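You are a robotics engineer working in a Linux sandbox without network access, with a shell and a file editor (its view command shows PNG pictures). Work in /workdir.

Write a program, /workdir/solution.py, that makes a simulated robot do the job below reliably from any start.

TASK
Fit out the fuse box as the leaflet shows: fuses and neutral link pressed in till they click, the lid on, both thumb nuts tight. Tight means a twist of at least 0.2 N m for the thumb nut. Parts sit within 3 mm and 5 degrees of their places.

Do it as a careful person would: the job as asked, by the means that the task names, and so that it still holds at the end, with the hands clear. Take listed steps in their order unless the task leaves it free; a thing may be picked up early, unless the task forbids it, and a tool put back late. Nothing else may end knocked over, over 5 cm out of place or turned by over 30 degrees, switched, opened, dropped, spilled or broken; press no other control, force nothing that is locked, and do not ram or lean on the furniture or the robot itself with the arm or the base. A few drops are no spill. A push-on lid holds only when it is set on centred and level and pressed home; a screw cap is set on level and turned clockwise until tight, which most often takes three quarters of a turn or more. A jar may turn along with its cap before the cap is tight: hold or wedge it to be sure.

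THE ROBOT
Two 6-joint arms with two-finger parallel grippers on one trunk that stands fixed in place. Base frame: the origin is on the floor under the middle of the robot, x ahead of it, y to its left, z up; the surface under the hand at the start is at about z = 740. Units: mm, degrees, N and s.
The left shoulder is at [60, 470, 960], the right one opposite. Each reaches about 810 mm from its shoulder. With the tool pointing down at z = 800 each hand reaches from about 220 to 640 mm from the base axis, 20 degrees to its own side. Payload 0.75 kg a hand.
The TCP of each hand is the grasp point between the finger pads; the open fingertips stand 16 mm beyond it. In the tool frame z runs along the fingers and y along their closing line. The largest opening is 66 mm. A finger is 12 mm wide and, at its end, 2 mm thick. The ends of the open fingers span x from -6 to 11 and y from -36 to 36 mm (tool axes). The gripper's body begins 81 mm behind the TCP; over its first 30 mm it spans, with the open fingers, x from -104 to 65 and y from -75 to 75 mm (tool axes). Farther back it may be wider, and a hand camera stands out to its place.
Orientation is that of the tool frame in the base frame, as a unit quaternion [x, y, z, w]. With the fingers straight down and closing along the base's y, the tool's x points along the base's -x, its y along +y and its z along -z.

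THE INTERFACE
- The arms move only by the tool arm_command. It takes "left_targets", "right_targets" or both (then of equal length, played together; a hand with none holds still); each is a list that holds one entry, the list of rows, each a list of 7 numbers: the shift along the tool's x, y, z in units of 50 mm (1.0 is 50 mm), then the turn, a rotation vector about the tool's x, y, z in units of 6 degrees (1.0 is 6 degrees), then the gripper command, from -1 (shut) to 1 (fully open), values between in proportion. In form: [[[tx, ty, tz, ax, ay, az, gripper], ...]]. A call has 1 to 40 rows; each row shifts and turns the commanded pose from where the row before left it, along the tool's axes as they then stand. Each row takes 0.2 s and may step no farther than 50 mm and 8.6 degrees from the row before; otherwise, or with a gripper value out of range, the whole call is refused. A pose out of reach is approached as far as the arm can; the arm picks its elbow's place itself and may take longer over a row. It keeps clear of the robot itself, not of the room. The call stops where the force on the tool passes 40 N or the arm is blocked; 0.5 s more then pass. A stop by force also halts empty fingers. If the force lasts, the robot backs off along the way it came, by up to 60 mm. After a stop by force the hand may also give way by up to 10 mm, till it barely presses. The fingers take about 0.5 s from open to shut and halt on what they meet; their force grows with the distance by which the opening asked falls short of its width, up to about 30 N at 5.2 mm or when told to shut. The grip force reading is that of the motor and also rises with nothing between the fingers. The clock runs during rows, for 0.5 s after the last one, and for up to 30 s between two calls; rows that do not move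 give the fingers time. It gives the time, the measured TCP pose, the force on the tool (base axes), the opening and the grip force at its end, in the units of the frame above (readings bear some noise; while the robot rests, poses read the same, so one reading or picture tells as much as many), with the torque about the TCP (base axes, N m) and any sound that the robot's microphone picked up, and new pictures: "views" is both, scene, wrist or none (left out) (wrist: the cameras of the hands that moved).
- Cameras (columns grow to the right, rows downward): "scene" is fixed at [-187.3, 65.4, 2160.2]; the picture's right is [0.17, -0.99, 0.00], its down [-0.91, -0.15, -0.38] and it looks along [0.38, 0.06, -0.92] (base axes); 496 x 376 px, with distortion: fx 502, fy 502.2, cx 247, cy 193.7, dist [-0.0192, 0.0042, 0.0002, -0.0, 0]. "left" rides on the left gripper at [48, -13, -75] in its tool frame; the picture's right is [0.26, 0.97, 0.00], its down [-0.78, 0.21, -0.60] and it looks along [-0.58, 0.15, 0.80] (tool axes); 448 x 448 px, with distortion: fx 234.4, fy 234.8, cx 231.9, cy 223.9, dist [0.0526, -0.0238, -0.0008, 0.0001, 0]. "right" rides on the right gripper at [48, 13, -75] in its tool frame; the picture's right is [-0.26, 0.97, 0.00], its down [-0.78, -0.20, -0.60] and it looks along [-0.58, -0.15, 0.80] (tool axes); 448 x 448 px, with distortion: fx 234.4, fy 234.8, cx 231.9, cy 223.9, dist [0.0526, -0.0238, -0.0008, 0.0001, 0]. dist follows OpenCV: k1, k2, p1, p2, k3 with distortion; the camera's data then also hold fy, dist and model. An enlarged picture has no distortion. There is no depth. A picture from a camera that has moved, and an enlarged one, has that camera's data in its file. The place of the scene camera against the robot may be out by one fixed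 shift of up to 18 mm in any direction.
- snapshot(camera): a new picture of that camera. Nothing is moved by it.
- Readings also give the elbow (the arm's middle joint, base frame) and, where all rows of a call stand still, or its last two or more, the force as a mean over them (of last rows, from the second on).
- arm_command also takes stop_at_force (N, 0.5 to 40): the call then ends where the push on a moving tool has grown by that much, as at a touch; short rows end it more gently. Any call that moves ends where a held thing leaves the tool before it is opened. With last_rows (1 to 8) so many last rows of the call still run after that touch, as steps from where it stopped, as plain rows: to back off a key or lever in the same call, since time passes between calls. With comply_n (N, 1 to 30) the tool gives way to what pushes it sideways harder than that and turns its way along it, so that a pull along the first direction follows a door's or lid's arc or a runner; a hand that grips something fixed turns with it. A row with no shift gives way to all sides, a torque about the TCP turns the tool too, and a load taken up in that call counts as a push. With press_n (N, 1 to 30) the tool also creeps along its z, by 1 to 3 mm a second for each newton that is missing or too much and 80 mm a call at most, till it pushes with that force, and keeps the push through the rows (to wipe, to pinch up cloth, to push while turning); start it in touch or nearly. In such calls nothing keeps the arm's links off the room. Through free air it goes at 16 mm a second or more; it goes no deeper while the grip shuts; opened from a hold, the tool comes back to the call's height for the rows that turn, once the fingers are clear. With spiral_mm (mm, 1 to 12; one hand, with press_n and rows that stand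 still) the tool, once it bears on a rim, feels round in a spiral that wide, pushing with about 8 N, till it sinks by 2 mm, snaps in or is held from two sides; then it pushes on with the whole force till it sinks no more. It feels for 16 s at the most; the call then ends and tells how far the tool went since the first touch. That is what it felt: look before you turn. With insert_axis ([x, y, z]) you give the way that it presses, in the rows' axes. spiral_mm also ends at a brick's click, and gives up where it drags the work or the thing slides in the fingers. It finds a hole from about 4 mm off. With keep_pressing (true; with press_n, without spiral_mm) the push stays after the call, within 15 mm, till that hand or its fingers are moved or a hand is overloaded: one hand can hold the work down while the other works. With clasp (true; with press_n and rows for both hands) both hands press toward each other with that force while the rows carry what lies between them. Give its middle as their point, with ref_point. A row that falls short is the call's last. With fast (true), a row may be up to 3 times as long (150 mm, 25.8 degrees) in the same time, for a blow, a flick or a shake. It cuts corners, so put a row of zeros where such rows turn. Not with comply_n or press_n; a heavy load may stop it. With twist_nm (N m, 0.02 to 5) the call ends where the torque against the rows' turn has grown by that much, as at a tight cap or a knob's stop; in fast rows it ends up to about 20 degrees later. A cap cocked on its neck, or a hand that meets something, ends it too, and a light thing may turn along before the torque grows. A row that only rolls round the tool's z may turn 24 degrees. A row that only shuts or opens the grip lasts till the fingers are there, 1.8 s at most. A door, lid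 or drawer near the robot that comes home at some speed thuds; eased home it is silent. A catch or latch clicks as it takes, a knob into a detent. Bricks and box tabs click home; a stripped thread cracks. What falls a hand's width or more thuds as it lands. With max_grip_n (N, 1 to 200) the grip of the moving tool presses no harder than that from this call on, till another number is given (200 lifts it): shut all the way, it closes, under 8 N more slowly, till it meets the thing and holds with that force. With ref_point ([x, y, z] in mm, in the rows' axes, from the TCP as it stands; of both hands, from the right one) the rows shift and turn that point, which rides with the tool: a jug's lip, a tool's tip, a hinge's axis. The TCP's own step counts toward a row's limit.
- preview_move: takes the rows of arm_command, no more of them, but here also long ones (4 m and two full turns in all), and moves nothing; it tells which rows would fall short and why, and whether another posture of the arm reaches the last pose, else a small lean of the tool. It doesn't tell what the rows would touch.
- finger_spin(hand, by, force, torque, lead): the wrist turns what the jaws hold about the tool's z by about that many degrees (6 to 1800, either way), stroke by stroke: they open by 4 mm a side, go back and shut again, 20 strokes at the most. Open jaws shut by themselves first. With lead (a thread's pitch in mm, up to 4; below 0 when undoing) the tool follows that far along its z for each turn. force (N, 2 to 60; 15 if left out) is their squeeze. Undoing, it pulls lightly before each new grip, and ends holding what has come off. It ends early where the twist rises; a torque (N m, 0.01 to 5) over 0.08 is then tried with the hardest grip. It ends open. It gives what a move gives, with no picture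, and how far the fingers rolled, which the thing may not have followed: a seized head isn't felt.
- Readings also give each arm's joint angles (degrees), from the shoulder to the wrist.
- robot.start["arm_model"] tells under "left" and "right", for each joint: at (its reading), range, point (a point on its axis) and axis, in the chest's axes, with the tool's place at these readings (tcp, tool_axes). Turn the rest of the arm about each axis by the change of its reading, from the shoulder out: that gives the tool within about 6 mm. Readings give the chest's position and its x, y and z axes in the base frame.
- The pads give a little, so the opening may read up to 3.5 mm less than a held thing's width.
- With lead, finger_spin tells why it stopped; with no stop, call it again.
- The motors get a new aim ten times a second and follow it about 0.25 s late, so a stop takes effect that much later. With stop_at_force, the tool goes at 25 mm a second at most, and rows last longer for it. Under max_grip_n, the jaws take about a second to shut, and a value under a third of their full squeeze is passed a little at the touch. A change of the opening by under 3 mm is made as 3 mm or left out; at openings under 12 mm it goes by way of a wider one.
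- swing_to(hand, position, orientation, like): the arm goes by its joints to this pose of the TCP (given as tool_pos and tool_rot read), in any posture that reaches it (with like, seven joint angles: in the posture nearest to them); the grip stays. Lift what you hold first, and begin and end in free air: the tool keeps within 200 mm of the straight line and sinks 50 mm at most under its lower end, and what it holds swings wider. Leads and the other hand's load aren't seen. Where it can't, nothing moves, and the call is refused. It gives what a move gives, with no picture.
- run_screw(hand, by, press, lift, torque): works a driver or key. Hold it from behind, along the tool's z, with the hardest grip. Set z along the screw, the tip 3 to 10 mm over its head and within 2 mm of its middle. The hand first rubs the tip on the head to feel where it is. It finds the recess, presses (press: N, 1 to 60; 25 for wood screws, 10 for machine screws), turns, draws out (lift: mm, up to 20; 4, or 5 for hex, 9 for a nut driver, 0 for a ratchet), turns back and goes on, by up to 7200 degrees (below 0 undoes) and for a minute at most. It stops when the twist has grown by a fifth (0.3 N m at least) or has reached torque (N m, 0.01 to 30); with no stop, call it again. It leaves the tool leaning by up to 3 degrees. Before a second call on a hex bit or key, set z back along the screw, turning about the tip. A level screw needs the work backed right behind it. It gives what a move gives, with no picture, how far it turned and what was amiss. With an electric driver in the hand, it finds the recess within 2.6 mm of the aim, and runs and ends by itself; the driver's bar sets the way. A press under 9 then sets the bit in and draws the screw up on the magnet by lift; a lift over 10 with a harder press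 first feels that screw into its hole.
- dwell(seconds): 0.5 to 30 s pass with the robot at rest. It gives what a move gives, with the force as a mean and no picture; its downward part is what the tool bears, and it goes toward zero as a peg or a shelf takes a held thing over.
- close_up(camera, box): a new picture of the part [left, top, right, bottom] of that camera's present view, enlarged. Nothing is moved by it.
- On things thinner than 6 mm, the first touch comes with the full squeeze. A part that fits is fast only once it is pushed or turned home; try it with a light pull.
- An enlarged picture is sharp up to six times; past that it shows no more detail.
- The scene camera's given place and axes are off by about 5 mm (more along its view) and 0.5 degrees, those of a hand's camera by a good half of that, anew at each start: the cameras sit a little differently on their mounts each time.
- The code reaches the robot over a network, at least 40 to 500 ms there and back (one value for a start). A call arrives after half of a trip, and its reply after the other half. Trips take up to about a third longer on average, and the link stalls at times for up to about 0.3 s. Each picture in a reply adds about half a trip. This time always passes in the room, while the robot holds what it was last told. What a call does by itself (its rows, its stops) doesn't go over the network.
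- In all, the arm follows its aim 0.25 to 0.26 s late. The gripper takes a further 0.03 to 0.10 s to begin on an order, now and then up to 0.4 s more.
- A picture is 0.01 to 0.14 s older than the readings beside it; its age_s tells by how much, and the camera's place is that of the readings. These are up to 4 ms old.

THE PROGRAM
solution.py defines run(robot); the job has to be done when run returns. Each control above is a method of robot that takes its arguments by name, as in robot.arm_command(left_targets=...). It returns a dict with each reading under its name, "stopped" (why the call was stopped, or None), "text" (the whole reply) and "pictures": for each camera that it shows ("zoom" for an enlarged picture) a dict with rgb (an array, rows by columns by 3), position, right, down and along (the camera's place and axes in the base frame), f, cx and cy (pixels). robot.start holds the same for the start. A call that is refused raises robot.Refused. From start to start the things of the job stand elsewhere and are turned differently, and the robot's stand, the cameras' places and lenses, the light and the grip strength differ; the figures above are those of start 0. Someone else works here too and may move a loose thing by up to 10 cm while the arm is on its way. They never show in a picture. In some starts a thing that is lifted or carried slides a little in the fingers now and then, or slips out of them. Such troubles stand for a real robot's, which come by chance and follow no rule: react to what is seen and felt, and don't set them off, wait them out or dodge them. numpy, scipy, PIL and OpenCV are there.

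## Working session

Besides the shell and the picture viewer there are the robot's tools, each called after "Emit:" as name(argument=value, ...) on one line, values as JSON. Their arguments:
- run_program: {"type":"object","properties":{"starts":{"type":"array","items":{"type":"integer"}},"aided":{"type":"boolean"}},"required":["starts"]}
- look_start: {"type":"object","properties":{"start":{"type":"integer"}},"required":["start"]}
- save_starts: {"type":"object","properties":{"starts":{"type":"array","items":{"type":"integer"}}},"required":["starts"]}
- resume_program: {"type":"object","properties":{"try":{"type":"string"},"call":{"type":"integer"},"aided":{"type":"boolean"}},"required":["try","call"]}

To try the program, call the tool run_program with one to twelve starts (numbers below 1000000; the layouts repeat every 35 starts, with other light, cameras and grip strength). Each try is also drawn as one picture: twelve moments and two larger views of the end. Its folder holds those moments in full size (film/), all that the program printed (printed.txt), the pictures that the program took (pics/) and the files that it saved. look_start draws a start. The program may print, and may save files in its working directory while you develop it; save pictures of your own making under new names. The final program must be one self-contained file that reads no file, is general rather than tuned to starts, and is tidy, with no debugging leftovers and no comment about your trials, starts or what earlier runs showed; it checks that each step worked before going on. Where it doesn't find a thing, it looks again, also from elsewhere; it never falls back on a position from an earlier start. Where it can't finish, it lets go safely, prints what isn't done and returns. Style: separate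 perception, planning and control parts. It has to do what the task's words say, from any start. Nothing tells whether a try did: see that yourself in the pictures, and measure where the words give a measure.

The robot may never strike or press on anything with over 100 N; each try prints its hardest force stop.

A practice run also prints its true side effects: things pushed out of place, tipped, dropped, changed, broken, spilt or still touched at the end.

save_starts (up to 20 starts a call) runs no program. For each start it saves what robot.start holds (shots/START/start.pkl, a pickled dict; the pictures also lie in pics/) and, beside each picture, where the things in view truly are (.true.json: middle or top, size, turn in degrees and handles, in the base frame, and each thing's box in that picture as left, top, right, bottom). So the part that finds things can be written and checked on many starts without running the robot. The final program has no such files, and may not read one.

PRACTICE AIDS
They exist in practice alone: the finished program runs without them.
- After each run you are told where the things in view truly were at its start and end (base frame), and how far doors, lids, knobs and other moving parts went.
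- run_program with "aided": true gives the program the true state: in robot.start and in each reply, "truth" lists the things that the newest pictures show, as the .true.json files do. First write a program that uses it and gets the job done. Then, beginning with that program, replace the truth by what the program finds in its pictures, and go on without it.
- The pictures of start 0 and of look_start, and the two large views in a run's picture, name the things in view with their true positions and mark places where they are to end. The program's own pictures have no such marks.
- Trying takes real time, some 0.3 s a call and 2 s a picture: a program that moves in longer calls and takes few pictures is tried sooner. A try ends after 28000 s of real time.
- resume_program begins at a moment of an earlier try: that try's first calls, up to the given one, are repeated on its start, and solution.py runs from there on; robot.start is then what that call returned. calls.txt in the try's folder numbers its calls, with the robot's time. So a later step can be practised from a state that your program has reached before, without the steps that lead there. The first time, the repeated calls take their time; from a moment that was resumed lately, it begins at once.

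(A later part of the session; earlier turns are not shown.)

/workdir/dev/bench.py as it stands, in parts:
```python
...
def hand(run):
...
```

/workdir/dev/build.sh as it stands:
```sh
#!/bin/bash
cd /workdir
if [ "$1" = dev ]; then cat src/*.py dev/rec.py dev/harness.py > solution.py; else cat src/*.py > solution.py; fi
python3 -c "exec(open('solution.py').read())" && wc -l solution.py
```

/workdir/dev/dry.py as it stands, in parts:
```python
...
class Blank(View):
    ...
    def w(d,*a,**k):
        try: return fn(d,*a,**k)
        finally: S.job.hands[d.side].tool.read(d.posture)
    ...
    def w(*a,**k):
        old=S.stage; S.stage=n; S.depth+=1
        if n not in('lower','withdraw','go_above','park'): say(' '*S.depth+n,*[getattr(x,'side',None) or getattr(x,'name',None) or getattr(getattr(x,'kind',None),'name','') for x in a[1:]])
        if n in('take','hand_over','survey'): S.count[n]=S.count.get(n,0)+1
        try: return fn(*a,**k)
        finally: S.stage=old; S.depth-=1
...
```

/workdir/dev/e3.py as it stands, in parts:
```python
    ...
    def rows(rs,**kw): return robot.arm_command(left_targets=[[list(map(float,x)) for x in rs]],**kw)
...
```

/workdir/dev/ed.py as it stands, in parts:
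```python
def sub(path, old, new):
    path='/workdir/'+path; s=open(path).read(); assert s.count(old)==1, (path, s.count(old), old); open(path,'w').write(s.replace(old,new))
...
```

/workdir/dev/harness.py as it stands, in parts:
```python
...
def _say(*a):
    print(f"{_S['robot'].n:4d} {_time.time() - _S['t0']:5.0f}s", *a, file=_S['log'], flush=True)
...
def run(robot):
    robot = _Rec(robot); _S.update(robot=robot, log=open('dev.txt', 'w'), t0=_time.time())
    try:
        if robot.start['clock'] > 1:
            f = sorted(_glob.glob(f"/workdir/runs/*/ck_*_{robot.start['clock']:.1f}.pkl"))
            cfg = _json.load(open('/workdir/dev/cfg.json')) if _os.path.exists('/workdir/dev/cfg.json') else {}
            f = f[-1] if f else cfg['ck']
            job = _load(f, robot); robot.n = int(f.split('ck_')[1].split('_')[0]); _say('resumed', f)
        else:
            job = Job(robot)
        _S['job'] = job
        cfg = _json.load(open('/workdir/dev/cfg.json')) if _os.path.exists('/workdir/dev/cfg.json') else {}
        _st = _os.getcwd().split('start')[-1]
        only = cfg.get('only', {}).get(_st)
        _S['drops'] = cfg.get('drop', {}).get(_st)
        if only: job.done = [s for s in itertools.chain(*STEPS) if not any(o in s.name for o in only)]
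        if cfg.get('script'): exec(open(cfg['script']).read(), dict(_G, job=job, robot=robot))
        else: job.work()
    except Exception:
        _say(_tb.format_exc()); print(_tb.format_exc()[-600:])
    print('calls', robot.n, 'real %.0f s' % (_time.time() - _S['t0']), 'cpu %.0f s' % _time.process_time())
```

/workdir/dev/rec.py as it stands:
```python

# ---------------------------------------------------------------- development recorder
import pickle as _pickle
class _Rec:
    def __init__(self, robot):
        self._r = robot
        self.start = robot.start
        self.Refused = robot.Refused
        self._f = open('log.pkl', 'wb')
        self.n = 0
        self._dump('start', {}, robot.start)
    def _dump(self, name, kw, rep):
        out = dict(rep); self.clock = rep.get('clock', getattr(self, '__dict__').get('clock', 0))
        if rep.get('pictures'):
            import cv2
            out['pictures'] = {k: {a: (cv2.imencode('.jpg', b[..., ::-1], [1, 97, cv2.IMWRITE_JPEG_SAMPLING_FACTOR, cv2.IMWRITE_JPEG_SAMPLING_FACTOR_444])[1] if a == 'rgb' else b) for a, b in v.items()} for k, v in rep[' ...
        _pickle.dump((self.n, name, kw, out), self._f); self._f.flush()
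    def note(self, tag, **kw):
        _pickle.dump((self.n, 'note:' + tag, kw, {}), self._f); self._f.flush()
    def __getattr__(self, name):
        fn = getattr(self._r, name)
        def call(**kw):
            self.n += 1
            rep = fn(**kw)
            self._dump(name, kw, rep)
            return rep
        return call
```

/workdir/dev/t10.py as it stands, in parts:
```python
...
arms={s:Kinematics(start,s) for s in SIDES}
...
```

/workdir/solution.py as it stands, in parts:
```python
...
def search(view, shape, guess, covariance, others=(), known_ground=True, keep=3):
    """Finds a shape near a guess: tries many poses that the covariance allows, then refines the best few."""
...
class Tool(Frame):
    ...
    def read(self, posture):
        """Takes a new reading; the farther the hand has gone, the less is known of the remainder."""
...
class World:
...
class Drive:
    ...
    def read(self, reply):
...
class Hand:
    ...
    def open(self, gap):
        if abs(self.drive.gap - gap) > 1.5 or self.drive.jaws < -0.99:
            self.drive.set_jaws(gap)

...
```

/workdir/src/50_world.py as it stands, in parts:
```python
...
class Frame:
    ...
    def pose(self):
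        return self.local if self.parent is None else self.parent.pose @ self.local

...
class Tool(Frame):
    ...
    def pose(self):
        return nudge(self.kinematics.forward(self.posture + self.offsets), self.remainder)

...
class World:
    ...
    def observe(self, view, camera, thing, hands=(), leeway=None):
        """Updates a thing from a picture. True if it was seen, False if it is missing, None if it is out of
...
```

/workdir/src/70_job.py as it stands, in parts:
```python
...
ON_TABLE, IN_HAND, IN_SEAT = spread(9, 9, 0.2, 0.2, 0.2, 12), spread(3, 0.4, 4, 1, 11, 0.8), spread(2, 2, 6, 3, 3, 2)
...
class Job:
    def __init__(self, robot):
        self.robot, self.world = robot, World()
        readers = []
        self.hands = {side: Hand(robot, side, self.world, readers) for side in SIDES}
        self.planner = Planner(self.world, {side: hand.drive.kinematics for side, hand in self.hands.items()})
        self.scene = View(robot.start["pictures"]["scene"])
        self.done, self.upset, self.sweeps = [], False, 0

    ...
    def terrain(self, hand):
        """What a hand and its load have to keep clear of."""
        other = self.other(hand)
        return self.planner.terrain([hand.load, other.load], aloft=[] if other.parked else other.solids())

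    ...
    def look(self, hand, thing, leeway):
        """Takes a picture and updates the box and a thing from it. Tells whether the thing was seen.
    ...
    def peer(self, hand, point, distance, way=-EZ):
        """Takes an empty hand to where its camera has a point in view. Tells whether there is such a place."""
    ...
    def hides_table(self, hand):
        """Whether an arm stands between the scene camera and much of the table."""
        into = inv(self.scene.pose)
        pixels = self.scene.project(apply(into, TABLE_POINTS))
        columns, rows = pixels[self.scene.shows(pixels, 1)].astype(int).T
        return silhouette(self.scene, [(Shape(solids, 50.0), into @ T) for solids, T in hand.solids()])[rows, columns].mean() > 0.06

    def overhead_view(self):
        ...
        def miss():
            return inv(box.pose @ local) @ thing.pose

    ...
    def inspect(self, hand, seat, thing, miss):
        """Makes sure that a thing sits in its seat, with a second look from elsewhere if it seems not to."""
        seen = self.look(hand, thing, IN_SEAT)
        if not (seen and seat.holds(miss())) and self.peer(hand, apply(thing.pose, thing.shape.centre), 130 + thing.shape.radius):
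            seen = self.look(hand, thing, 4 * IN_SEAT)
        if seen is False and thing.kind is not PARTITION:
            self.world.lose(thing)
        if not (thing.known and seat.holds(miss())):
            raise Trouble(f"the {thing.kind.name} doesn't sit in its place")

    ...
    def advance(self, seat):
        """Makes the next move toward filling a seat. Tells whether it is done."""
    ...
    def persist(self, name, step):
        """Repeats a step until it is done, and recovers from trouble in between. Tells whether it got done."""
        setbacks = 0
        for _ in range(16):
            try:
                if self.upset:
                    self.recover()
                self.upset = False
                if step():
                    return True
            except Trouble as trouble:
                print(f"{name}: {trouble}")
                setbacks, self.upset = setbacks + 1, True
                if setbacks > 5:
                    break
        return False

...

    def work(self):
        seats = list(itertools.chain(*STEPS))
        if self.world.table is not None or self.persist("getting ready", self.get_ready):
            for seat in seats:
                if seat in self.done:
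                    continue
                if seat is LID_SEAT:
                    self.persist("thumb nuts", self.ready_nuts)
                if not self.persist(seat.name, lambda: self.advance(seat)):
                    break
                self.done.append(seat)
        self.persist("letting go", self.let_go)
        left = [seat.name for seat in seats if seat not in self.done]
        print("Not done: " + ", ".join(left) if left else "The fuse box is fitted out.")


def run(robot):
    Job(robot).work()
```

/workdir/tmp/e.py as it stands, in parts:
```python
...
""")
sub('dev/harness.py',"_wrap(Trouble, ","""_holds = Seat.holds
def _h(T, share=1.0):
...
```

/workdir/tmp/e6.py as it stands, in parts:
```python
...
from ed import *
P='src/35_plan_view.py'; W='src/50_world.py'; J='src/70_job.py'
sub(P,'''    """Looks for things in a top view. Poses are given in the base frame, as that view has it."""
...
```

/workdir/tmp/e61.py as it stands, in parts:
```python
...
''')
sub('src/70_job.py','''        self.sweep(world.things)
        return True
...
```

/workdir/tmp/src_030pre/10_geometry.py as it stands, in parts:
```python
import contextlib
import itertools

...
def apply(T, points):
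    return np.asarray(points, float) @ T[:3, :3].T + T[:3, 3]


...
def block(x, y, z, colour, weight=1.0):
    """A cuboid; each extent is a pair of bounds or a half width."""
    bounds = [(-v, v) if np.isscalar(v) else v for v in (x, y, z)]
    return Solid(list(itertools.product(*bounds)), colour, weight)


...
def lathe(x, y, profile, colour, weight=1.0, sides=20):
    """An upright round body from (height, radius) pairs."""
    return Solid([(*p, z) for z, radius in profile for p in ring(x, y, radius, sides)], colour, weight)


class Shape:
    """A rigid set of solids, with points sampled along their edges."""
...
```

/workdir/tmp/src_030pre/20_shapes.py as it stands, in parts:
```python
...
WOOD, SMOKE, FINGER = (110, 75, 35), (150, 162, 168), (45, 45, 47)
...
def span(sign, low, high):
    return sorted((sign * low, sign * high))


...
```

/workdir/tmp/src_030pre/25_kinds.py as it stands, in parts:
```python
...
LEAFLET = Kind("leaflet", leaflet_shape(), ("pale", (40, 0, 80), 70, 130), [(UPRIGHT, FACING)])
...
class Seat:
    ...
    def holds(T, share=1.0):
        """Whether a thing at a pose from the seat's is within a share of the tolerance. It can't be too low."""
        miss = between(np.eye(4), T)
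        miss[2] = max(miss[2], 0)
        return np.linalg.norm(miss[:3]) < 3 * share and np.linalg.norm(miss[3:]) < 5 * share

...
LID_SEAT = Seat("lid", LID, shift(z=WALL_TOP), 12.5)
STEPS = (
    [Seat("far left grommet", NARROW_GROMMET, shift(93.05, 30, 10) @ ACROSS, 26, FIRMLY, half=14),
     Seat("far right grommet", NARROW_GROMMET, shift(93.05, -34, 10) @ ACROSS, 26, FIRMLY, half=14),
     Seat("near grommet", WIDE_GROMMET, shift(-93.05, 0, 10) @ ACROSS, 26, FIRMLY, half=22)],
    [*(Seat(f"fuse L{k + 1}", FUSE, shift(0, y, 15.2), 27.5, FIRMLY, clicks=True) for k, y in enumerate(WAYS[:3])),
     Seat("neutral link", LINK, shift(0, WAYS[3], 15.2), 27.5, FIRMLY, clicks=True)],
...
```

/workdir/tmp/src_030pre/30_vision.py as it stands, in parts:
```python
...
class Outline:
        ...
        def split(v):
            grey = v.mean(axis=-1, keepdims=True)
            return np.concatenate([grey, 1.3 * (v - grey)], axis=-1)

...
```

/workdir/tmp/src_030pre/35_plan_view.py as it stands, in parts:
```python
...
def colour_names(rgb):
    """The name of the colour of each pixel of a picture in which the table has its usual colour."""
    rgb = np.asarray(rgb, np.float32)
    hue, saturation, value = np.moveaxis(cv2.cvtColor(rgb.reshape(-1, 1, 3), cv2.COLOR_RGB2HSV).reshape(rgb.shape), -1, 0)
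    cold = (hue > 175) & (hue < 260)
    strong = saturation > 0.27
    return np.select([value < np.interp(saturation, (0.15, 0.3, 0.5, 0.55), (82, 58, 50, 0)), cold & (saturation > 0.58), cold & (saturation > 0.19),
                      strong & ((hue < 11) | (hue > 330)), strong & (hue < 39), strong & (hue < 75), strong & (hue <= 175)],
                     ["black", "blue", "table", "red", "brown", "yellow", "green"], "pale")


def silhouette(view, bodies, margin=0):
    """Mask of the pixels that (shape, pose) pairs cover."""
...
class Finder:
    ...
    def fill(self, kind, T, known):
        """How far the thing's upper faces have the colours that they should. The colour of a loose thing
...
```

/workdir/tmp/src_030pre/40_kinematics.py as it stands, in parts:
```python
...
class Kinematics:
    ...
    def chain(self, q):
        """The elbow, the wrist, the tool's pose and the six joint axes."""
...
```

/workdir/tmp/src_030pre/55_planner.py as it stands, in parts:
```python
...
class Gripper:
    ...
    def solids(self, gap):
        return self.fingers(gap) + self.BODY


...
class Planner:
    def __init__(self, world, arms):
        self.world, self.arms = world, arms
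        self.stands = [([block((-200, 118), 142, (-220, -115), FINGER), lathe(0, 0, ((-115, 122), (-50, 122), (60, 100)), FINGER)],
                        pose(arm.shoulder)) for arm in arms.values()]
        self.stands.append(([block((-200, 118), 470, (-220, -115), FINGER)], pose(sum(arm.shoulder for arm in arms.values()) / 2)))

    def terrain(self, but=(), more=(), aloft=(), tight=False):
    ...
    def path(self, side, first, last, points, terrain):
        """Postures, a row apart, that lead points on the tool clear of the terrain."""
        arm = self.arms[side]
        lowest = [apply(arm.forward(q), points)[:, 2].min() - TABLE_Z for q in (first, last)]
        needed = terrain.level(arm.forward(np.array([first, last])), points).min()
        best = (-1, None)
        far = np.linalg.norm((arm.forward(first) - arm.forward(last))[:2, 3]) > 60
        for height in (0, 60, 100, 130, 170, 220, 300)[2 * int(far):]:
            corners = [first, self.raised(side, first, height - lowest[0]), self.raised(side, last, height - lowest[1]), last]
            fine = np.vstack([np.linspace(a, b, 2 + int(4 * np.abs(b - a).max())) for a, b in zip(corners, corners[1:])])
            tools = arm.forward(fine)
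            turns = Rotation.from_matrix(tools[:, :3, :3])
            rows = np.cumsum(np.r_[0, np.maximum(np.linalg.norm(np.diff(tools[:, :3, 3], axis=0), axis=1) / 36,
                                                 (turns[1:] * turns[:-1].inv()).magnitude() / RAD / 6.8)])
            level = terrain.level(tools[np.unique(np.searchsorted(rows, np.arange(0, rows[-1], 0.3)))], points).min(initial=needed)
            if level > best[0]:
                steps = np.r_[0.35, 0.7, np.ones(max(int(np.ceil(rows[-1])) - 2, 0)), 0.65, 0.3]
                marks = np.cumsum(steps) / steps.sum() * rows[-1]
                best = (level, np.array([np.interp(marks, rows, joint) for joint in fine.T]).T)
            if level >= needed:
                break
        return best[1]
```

```bash
cd /workdir; cat > tmp/e62.py <<'EOF'
import sys; sys.path.insert(0,'/workdir/dev')
from ed import *
span('src/70_job.py','    def work(self):','def run(robot):','''    def fill(self, seat):
        if seat is LID_SEAT:
            self.persist("thumb nuts", self.ready_nuts)
        return self.persist(seat.name, lambda: self.advance(seat))

    def work(self):
        left = list(itertools.chain(*STEPS))
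        if self.persist("getting ready", self.get_ready):
            left = list(itertools.dropwhile(self.fill, left))
        self.persist("letting go", self.let_go)
        print("Not done: " + ", ".join(seat.name for seat in left) if left else "The fuse box is fitted out.")


''')
sub('src/70_job.py','self.done, self.upset, self.sweeps = [], False, 0','self.upset, self.sweeps = False, 0')
sub('src/70_job.py','except Trouble as trouble:\n                print','except (Trouble, self.robot.Refused) as trouble:\n                print')
sub('src/10_geometry.py','import contextlib\n','''"""Fits out a fuse box in the leaflet's order: grommets, fuses and neutral link, partitions, terminal covers,
lid and thumb nuts.

Perception fits models of the things to the pictures and keeps their poses, and those of the hands and the
cameras, in one filter. Planning picks the hand, the grip and the path for each part. Control leads the soft
arms to true poses. The job ties them together, checks each step and repeats what went wrong.
"""

import contextlib
''')
sub('dev/harness.py','''robot.n = int(f.split('ck_')[1].split('_')[0]); _say('resumed', f)''','''robot.n = int(f.split('ck_')[1].split('_')[0]); _say('resumed', f)
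            Job.get_ready = lambda job: True''')
sub('dev/harness.py','''        if only: job.done = [s for s in itertools.chain(*STEPS) if not any(o in s.name for o in only)]
''','''        if only:
            _fill = Job.fill; Job.fill = lambda job, s: _fill(job, s) if any(o in s.name for o in only) else True
''')
EOF
python3 tmp/e62.py; tail -22 src/70_job.py; grep -n "done\|Refused" dev/dry.py | head; sed -n 1,112p src/20_shapes.py; cat src/40_kinematics.py
```

```text
    def let_go(self):
        """Puts down whatever is still held and takes the hands away."""
        self.unload()
        for hand in self.hands.values():
            self.park(hand)
        return True

    def fill(self, seat):
        if seat is LID_SEAT:
            self.persist("thumb nuts", self.ready_nuts)
        return self.persist(seat.name, lambda: self.advance(seat))

    def work(self):
        left = list(itertools.chain(*STEPS))
        if self.persist("getting ready", self.get_ready):
            left = list(itertools.dropwhile(self.fill, left))
        self.persist("letting go", self.let_go)
        print("Not done: " + ", ".join(seat.name for seat in left) if left else "The fuse box is fitted out.")


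def run(robot):
    Job(robot).work()
150:    Refused=KeyError
163:    print(s,'box',W0.box.pose[:2,3],f'{time.time()-t0:.0f}s calls {S.calls} pics {S.pics} rows {S.rows}',S.count,'done',len(job.done),'\n   notes',S.notes,'\n   hits',list(dict.fromkeys(S.hits)),flush=True)


# =====================================================================================
# What the things look like. In the box's frame x points to the wall with the two narrow
# notches, y toward L1 and z up from the table. A part's origin is under its middle.
# =====================================================================================

GREY, FLOOR, CERAMIC = (140, 141, 136), (125, 122, 114), (200, 197, 186)
BRASS, COPPER, STEEL = (215, 185, 80), (185, 110, 55), (190, 190, 190)
WHITE, METAL, BLUE, BLACK = (205, 203, 195), (155, 155, 155), (40, 85, 175), (38, 38, 40)
RED, YELLOW, GREEN, ORANGE = (165, 30, 32), (195, 175, 35), (45, 150, 60), (230, 130, 30)
WOOD, SMOKE, FINGER = (110, 75, 35), (150, 162, 168), (45, 45, 47)

SIGNS = (-1, 1)
WAYS = (72.0, 24.0, -24.0, -72.0)
GUIDES = (48.0, 0.0, -48.0)
POSTS = ((80.0, 90.0), (-80.0, -90.0))
WALL_TOP, LID_HEIGHT, STUD_TOP = 35.9, 54.0, 97.3
RACK_SLOTS = (45.0, 0.0, -45.0)


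def span(sign, low, high):
    return sorted((sign * low, sign * high))


def bar(x, section, colour, weight=1.0):
    """A body along x from its cross-section, given as (y, z) pairs."""
    return Solid([(end, y, z) for end in x for y, z in section], colour, weight)


def box_shape():
    solids = [block(91.1, 102.1, (0, 6), FLOOR, 0)]
    for s in SIGNS:
        solids += [block(95, span(s, 102.1, 106), (0, WALL_TOP), GREY),
                   block(span(s, 91.1, 95), 102.1, (0, 10), GREY),
                   block((-95, -91.1), span(s, 22.6, 102.1), (10, WALL_TOP), GREY)]
        solids += [block((x - 10.7, x + 10.7), span(s, 106, 123.3), (0, 4.5), GREY, 0.4) for x in (-60, 60)]
    solids += [block((91.1, 95), y, (10, WALL_TOP), GREY) for y in ((-102.1, -48.7), (-19.3, 15.3), (44.7, 102.1))]
    for y in WAYS:
        solids.append(block(41.8, (y - 14.8, y + 14.8), (6, 15.2), CERAMIC))
        for s in SIGNS:
            solids += [block(span(s, 49.2, 66.8), (y - 7.8, y + 7.8), (6, 29.7), BRASS),
                       prism(ring(s * 58, y, 4.3, 6, 30), (29.7, 29.9), (115, 100, 85)),
                       block(span(s, 38.9, 49.2), (y - 5.8, y + 5.8), (15.2, 18.5), COPPER)]
            jaw = ((3.4, 15.2), (6.4, 15.2), (6.4, 42.6), (5.5, 42.6), (3.4, 38.9))
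            solids += [bar(span(s, 29.65, 38.9), [(y + t * a, z) for a, z in jaw], COPPER) for t in SIGNS]
    for y, s in itertools.product(GUIDES, SIGNS):
        cheek = ((1.9, 6), (4.95, 6), (4.95, 27.9), (1.9, 24.2))
        solids += [bar(span(s, 35.1, 44.55), [(y + t * a, z) for a, z in cheek], GREY, 0.5) for t in SIGNS]
        solids.append(block(span(s, 44.55, 46.8), (y - 4.95, y + 4.95), (6, 27.9), GREY, 0.5))
        if y:
            solids += [lathe(s * 58, y, ((6, 5.5), (29.9, 5.5)), (150, 151, 147), 0.4),
                       lathe(s * 58, y, ((29.9, 3.05), (40.9, 3.05), (43.1, 1.75)), (165, 166, 162), 0.4, 14)]
    for x, y in POSTS:
        solids += [lathe(x, y, ((6, 6.6), (84.7, 6.6)), (150, 151, 147)),
                   lathe(x, y, ((84.7, 2.7), (94.5, 2.7), (STUD_TOP, 2.0)), STEEL, 0.6, 14)]
    return Shape(solids, 2.5)


def blades(start):
    section = [(t * y, z) for t in SIGNS for y, z in ((3, 23.9), (3, 11), (2, 8.9))]
    return [bar(span(s, start, 39), section, WHITE) for s in SIGNS]


def fuse_shape():
    solids = [block(23.4, 14.1, (0.2, 39.8), WHITE), *blades(27.9)]
    for s in SIGNS:
        solids += [block(span(s, 23.4, 27.9), 14.5, (0, 39.8), METAL),
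                   block(span(s, 24.7, 26.5), 7, (39.8, 47.8), METAL, 0.6)]
    return Shape(solids, 1.2)


def link_shape():
    return Shape([block(27.2, 10.8, (0.3, 25.7), BLUE), block(21.8, 6.8, (25.7, 47.7), BLUE), *blades(27.2)], 1.2)


def grommet_shape(half):
    flange = ((8.8, 0), (8.8, 25.5), (3.55, 25.5), (2.45, 23), (2.45, 2.5), (3.55, 0))
    solids = [bar((-half, half), [(s * y, z) for y, z in flange], BLACK) for s in SIGNS]
    return Shape([*solids, block(half - 5, 2.4, (0, 25.5), BLACK)], 1.0)


def partition_shape():
    """Its faces mirror their surroundings at a slant, so that its lower edge is hardly to be trusted."""
    shape = Shape([block(44, 1.5, (0, 66), ORANGE)], 1.2)
    shape.weight = np.interp(shape.sample[:, 2], (0, 15), (0.15, 1.0))
    return shape


def cover_shape(colour):
    holes = [lathe(x, 0, ((7, 3.5), (7.1, 3.5)), (50, 50, 35), 1.0, 14) for x in (-48, 48)]
    return Shape([block(82, 10, (0, 7), colour), block(21.7, 5.7, (7, 23.8), colour, 0.6), *holes], 1.2)


def nut_shape():
    return Shape([lathe(0, 0, ((7.7, 13.5), (20, 13.5)), RED, 1.0, 28), lathe(0, 0, ((0, 7), (7.7, 7)), RED, 0.3),
                  lathe(0, 0, ((20, 3.1), (20.1, 3.1)), (45, 15, 15), 1.0, 14)], 1.2)


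def lid_shape():
    top = LID_HEIGHT
    solids = [block(94.9, 105.9, (0, top), SMOKE, 0.5), block(7.4, 34.7, (top, 76), WHITE)]
    solids[0].clear = True
    for radius, lift, colour in ((24.2, 0.1, (65, 65, 60)), (19.0, 0.2, (215, 195, 45))):
        corners = [(radius, 0), (-radius / 2, 0.81 * radius), (-radius / 2, -0.81 * radius)]
        solids.append(prism(np.array(corners) - (50.8, 0), (top, top + lift), colour, 2.0))
    for x, y in POSTS:
        solids += [lathe(x, y, ((top, 7.5), (top + 0.1, 7.5)), (200, 202, 200), 1.5),
                   lathe(x, y, ((top, 4.5), (top + 0.2, 4.5)), (120, 130, 140), 2.0, 16)]
    return Shape(solids, 1.6)




# =====================================================================================
# Kinematics of one arm, as its motors read it. All functions take stacks of postures.
# =====================================================================================

REAL_JOINTS = [0, 1, 3, 4, 5, 6]


def about(axis, degrees):
    """Stack of rotations about the y (1) or z (2) axis."""
    c, s = np.cos(degrees * RAD), np.sin(degrees * RAD)
    R = np.zeros(np.shape(degrees) + (3, 3))
    i, j = (axis + 1) % 3, (axis + 2) % 3
    R[..., axis, axis], R[..., i, i], R[..., j, j], R[..., j, i], R[..., i, j] = 1, c, c, s, -s
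    return R


class Kinematics:
    def __init__(self, start, side):
        model = start["arm_model"][side]
        points = np.array(model["point"])
        self.range = np.array(model["range"])[REAL_JOINTS]
        self.sense = np.sign(model["axis"][0][2])
        self.shoulder = points[1] + start["chest position"]
        upper = points[3] - points[1]
        self.upper = np.linalg.norm(upper)
        self.crank = np.degrees(np.arctan2(60, 300))
        self.fore = np.linalg.norm(points[5] - points[3])
        self.hand = np.linalg.norm(np.array(model["tcp"]) - points[5])

    def chain(self, q):
        """The elbow, the wrist, the tool's pose and the six joint axes."""
        q = np.asarray(q, float)
        base = about(2, self.sense * q[..., 0])
        fore = base @ about(1, q[..., 1] + q[..., 2])
        rolled = fore @ about(2, self.sense * q[..., 3])
        R = rolled @ about(1, q[..., 4]) @ about(2, self.sense * q[..., 5])
        elbow = self.shoulder + self.upper * (base @ about(1, q[..., 1] + self.crank))[..., 2]
        wrist = elbow + self.fore * fore[..., 2]
        T = np.zeros(q.shape[:-1] + (4, 4))
        T[..., :3, :3], T[..., :3, 3], T[..., 3, 3] = R, wrist + self.hand * R[..., 2], 1
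        axes = np.stack([self.sense * base[..., 2], base[..., 1], base[..., 1],
                         self.sense * fore[..., 2], rolled[..., 1], self.sense * R[..., 2]], axis=-2)
        return elbow, wrist, T, axes

    def forward(self, q):
        return self.chain(q)[2]

    def jacobian(self, q):
        """The tool's nudge for a degree of each joint."""
        elbow, wrist, T, axes = self.chain(q)
        points = np.array([self.shoulder, self.shoulder, elbow, wrist, wrist, wrist])
        return np.vstack([np.cross(axes, T[:3, 3] - points).T * RAD, axes.T])

    def weight(self, q):
        """Roughly the torque of the arm's own weight on each joint, in N m."""
        elbow, wrist, T, axes = self.chain(q)
        masses = ((0.3 * self.shoulder + 0.7 * elbow, 0.8, 1), ((elbow + wrist) / 2, 0.75, 2),
                  (apply(T, (-10, 0, -110)), 0.9, 5))
        points = np.array([self.shoulder, self.shoulder, elbow, wrist, wrist, wrist])
        return sum(np.cross(axes, place - points)[:, 2] * -0.00981 * mass * (np.arange(6) <= last)
                   for place, mass, last in masses)

    def inverse(self, T):
        """Joint angles with the elbow up and the wrist bent down; NaN where the pose is out of reach."""
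        R = T[..., :3, :3]
        x, y, z = np.moveaxis(T[..., :3, 3] - self.hand * R[..., 2] - self.shoulder, -1, 0)
        distance = np.sqrt(x * x + y * y + z * z)
        with np.errstate(invalid="ignore"):
            bend = np.arccos((distance ** 2 - self.upper ** 2 - self.fore ** 2) / (2 * self.upper * self.fore))
        lean = (np.arctan2(np.hypot(x, y), z)
                - np.arctan2(self.fore * np.sin(bend), self.upper + self.fore * np.cos(bend))) / RAD
        swing, slope = np.arctan2(y, x) / RAD, lean + bend / RAD
        W = np.swapaxes(about(2, swing) @ about(1, slope), -1, -2) @ R
        return np.stack([self.sense * swing, lean - self.crank, bend / RAD + self.crank,
                         self.sense * np.arctan2(W[..., 1, 2], W[..., 0, 2]) / RAD,
                         np.arccos(np.clip(W[..., 2, 2], -1, 1)) / RAD,
                         self.sense * np.arctan2(W[..., 2, 1], -W[..., 2, 0]) / RAD], axis=-1)
```

```bash
cd /workdir; grep -n "World\.\|Job\.\|Hand\." dev/dry.py | cut -c1-170 | head -20; sed -n 148,166p dev/dry.py | cut -c1-200; dev/build.sh; python3 - <<'EOF'
import ast,re,collections
src=open('/workdir/solution.py').read(); t=ast.parse(src)
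words=collections.Counter(re.findall(r'[A-Za-z_]\w*',src))
names=set()
for n in ast.walk(t):
    if isinstance(n,(ast.FunctionDef,ast.ClassDef)): names.add(n.name)
    if isinstance(n,ast.Name) and isinstance(n.ctx,ast.Store): names.add(n.id)
    if isinstance(n,ast.Attribute) and isinstance(n.ctx,ast.Store): names.add(n.attr)
    if isinstance(n,ast.arg): names.add(n.arg)
print([n for n in names if words[n]<2])
print('long lines',[(i+1,len(l)) for i,l in enumerate(src.split('\n')) if len(l)>125])
print([l for l in src.split('\n') if re.search(r'truth|open\(.*\.|start [0-9]|trial|debug|TODO',l)])
EOF
```

```text
132:Drive.follow,Drive.roll,Drive.set_jaws,Hand.picture,World.match,Job.survey,World.recognise=follow,roll,set_jaws,picture,match,survey,recognise
155:    Job.sweep=lambda job,w:None; World.mistaken=lambda *a:False; S.job=job=Job(Robot); S.calls=S.pics=S.rows=S.depth=S.strokes=0; S.hits=[]; S.notes=[]; S.seen=[]; S.
core.print=_print
class Robot:
    Refused=KeyError
    start=dict(start,pictures={k:pic(v) if not isinstance(v['rgb'],np.ndarray) or v['rgb'].ndim<3 else v for k,v in start['pictures'].items()})
S.skin={}
for s in [int(a) for a in sys.argv[1:] if a.isdigit()]:
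    t0=time.time(); S.rng=np.random.default_rng(s+int(OPT.get('seed',0))*100); W0=world_from(s)
    Job.sweep=lambda job,w:None; World.mistaken=lambda *a:False; S.job=job=Job(Robot); S.calls=S.pics=S.rows=S.depth=S.strokes=0; S.hits=[]; S.notes=[]; S.seen=[]; S.stage=''; S.count={}; S.table=W0.t
    S.off={k:S.rng.normal(size=6)*(.4,.6,.8,1,2,1) for k in SIDES}; S.bias=S.rng.normal(size=3)*(6,6,0)
    S.mount={k:nudge(h.mount,S.rng.normal(size=6)*(2,2,2,.3,.3,.3)) for k,h in job.hands.items()}
    S.truth={t:dict(pose=o.pose,hand=None) for t,o in zip(job.world.things,W0.things) if o.known}
    for t in S.truth:
        if t.kind.grips and t.kind not in S.skin: S.skin[t.kind]=np.vstack([so.skin(3) for so in t.shape.solids])
    try: job.work()
    except Exception: traceback.print_exc()
    print(s,'box',W0.box.pose[:2,3],f'{time.time()-t0:.0f}s calls {S.calls} pics {S.pics} rows {S.rows}',S.count,'done',len(job.done),'\n   notes',S.notes,'\n   hits',list(dict.fromkeys(S.hits)),flush
2467 solution.py
['__len__']
long lines [(791, 149), (1433, 131), (1435, 131), (1636, 126), (1642, 131), (2038, 132), (2230, 130)]
['        trials = []', '                    trials.append((votes.max(), index, shift(*moves[votes.argmax()]) @ T))', '        for _, index, T in sorted(trials, key=lambda trial: -trial[0]):', '        hand.open(grip.to_take)', '        taker.open(grip.to_take + 6)', '                hand.open(max(hand.drive.gap + 7, 14))']
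```

```bash
cd /workdir; cat > tmp/e63.py <<'EOF'
import sys; sys.path.insert(0,'/workdir/dev')
from ed import *
sub('src/35_plan_view.py','''    return np.select([value < np.interp(saturation, (0.15, 0.3, 0.5, 0.55), (82, 58, 50, 0)), cold & (saturation > 0.58), cold & (saturation > 0.19),
                      strong & ((hue < 11)''','''    dark = value < np.interp(saturation, (0.15, 0.3, 0.5, 0.55), (82, 58, 50, 0))
    return np.select([dark, cold & (saturation > 0.58), cold & (saturation > 0.19),
                      strong & ((hue < 11)''')
s=open('/workdir/src/35_plan_view.py').read().replace('sorted(trials, key=lambda trial: -trial[0])','sorted(guesses, key=lambda guess: -guess[0])').replace('trials','guesses')
open('/workdir/src/35_plan_view.py','w').write(s)
sub('src/55_planner.py','''        self.stands = [([block((-200, 118), 142, (-220, -115), FINGER), lathe(0, 0, ((-115, 122), (-50, 122), (60, 100)), FINGER)],
                        pose(arm.shoulder)) for arm in arms.values()]
        self.stands.append(([block((-200, 118), 470, (-220, -115), FINGER)], pose(sum(arm.shoulder for arm in arms.values()) / 2)))
''','''        shoulders = [arm.shoulder for arm in arms.values()]
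        stand = [block((-200, 118), 142, (-220, -115), FINGER), lathe(0, 0, ((-115, 122), (-50, 122), (60, 100)), FINGER)]
        trunk = [block((-200, 118), 470, (-220, -115), FINGER)]
        self.stands = [(stand, pose(shoulder)) for shoulder in shoulders] + [(trunk, pose(sum(shoulders) / 2))]
''')
sub('src/55_planner.py','''            level = terrain.level(tools[np.unique(np.searchsorted(rows, np.arange(0, rows[-1], 0.3)))], points).min(initial=needed)
''','''            checked = np.unique(np.searchsorted(rows, np.arange(0, rows[-1], 0.3)))
            level = terrain.level(tools[checked], points).min(initial=needed)
''')
sub('src/70_job.py','''        return silhouette(self.scene, [(Shape(solids, 50.0), into @ T) for solids, T in hand.solids()])[rows, columns].mean() > 0.06
''','''        arm = silhouette(self.scene, [(Shape(solids, 50.0), into @ T) for solids, T in hand.solids()])
        return arm[rows, columns].mean() > 0.06
''')
sub('src/70_job.py','''        seen = self.look(hand, thing, IN_SEAT)
        if not (seen and seat.holds(miss())) and self.peer(hand, apply(thing.pose, thing.shape.centre), 130 + thing.shape.radius):
''','''        seen, middle = self.look(hand, thing, IN_SEAT), apply(thing.pose, thing.shape.centre)
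        if not (seen and seat.holds(miss())) and self.peer(hand, middle, 130 + thing.shape.radius):
''')
sub('dev/dry.py',"'done',len(job.done)","'done',sum(t.seat is not None for t in job.world.things)")
sub('dev/dry.py',"Job.sweep=lambda job,w:None;","World.align=lambda w,v,c,a,h:[w.observe(v,c,t,h) for t in [a]+[t for t in w.things if t.known and t is not a and t.kind is not LEAFLET]]; Job.sweep=lambda job,w:None;")
EOF
python3 tmp/e63.py; dev/build.sh; cd dev; (OMP_NUM_THREADS=1 python3 dry.py 12 > ../tmp/o1.txt 2>&1 & OMP_NUM_THREADS=1 python3 dry.py 3 > ../tmp/o2.txt 2>&1; wait); cut -c1-300 ../tmp/o1.txt ../tmp/o2.txt
```

```text
2471 solution.py
12 box [423. 100.] 54s calls 539 pics 150 rows 4112 {'survey': 1, 'take': 20, 'hand_over': 2} done 15 
   notes [] 
   hits []
3 box [423. 250.] 65s calls 566 pics 156 rows 4425 {'survey': 1, 'take': 24} done 15 
   notes [] 
   hits []
```

```bash
cd /workdir; cp -r src tmp/src_030; cp solution.py tmp/final_030.py
tail -3 solution.py; grep -c "_pickle\|harness" solution.py
```

```text
def run(robot):
    Job(robot).work()
0
```

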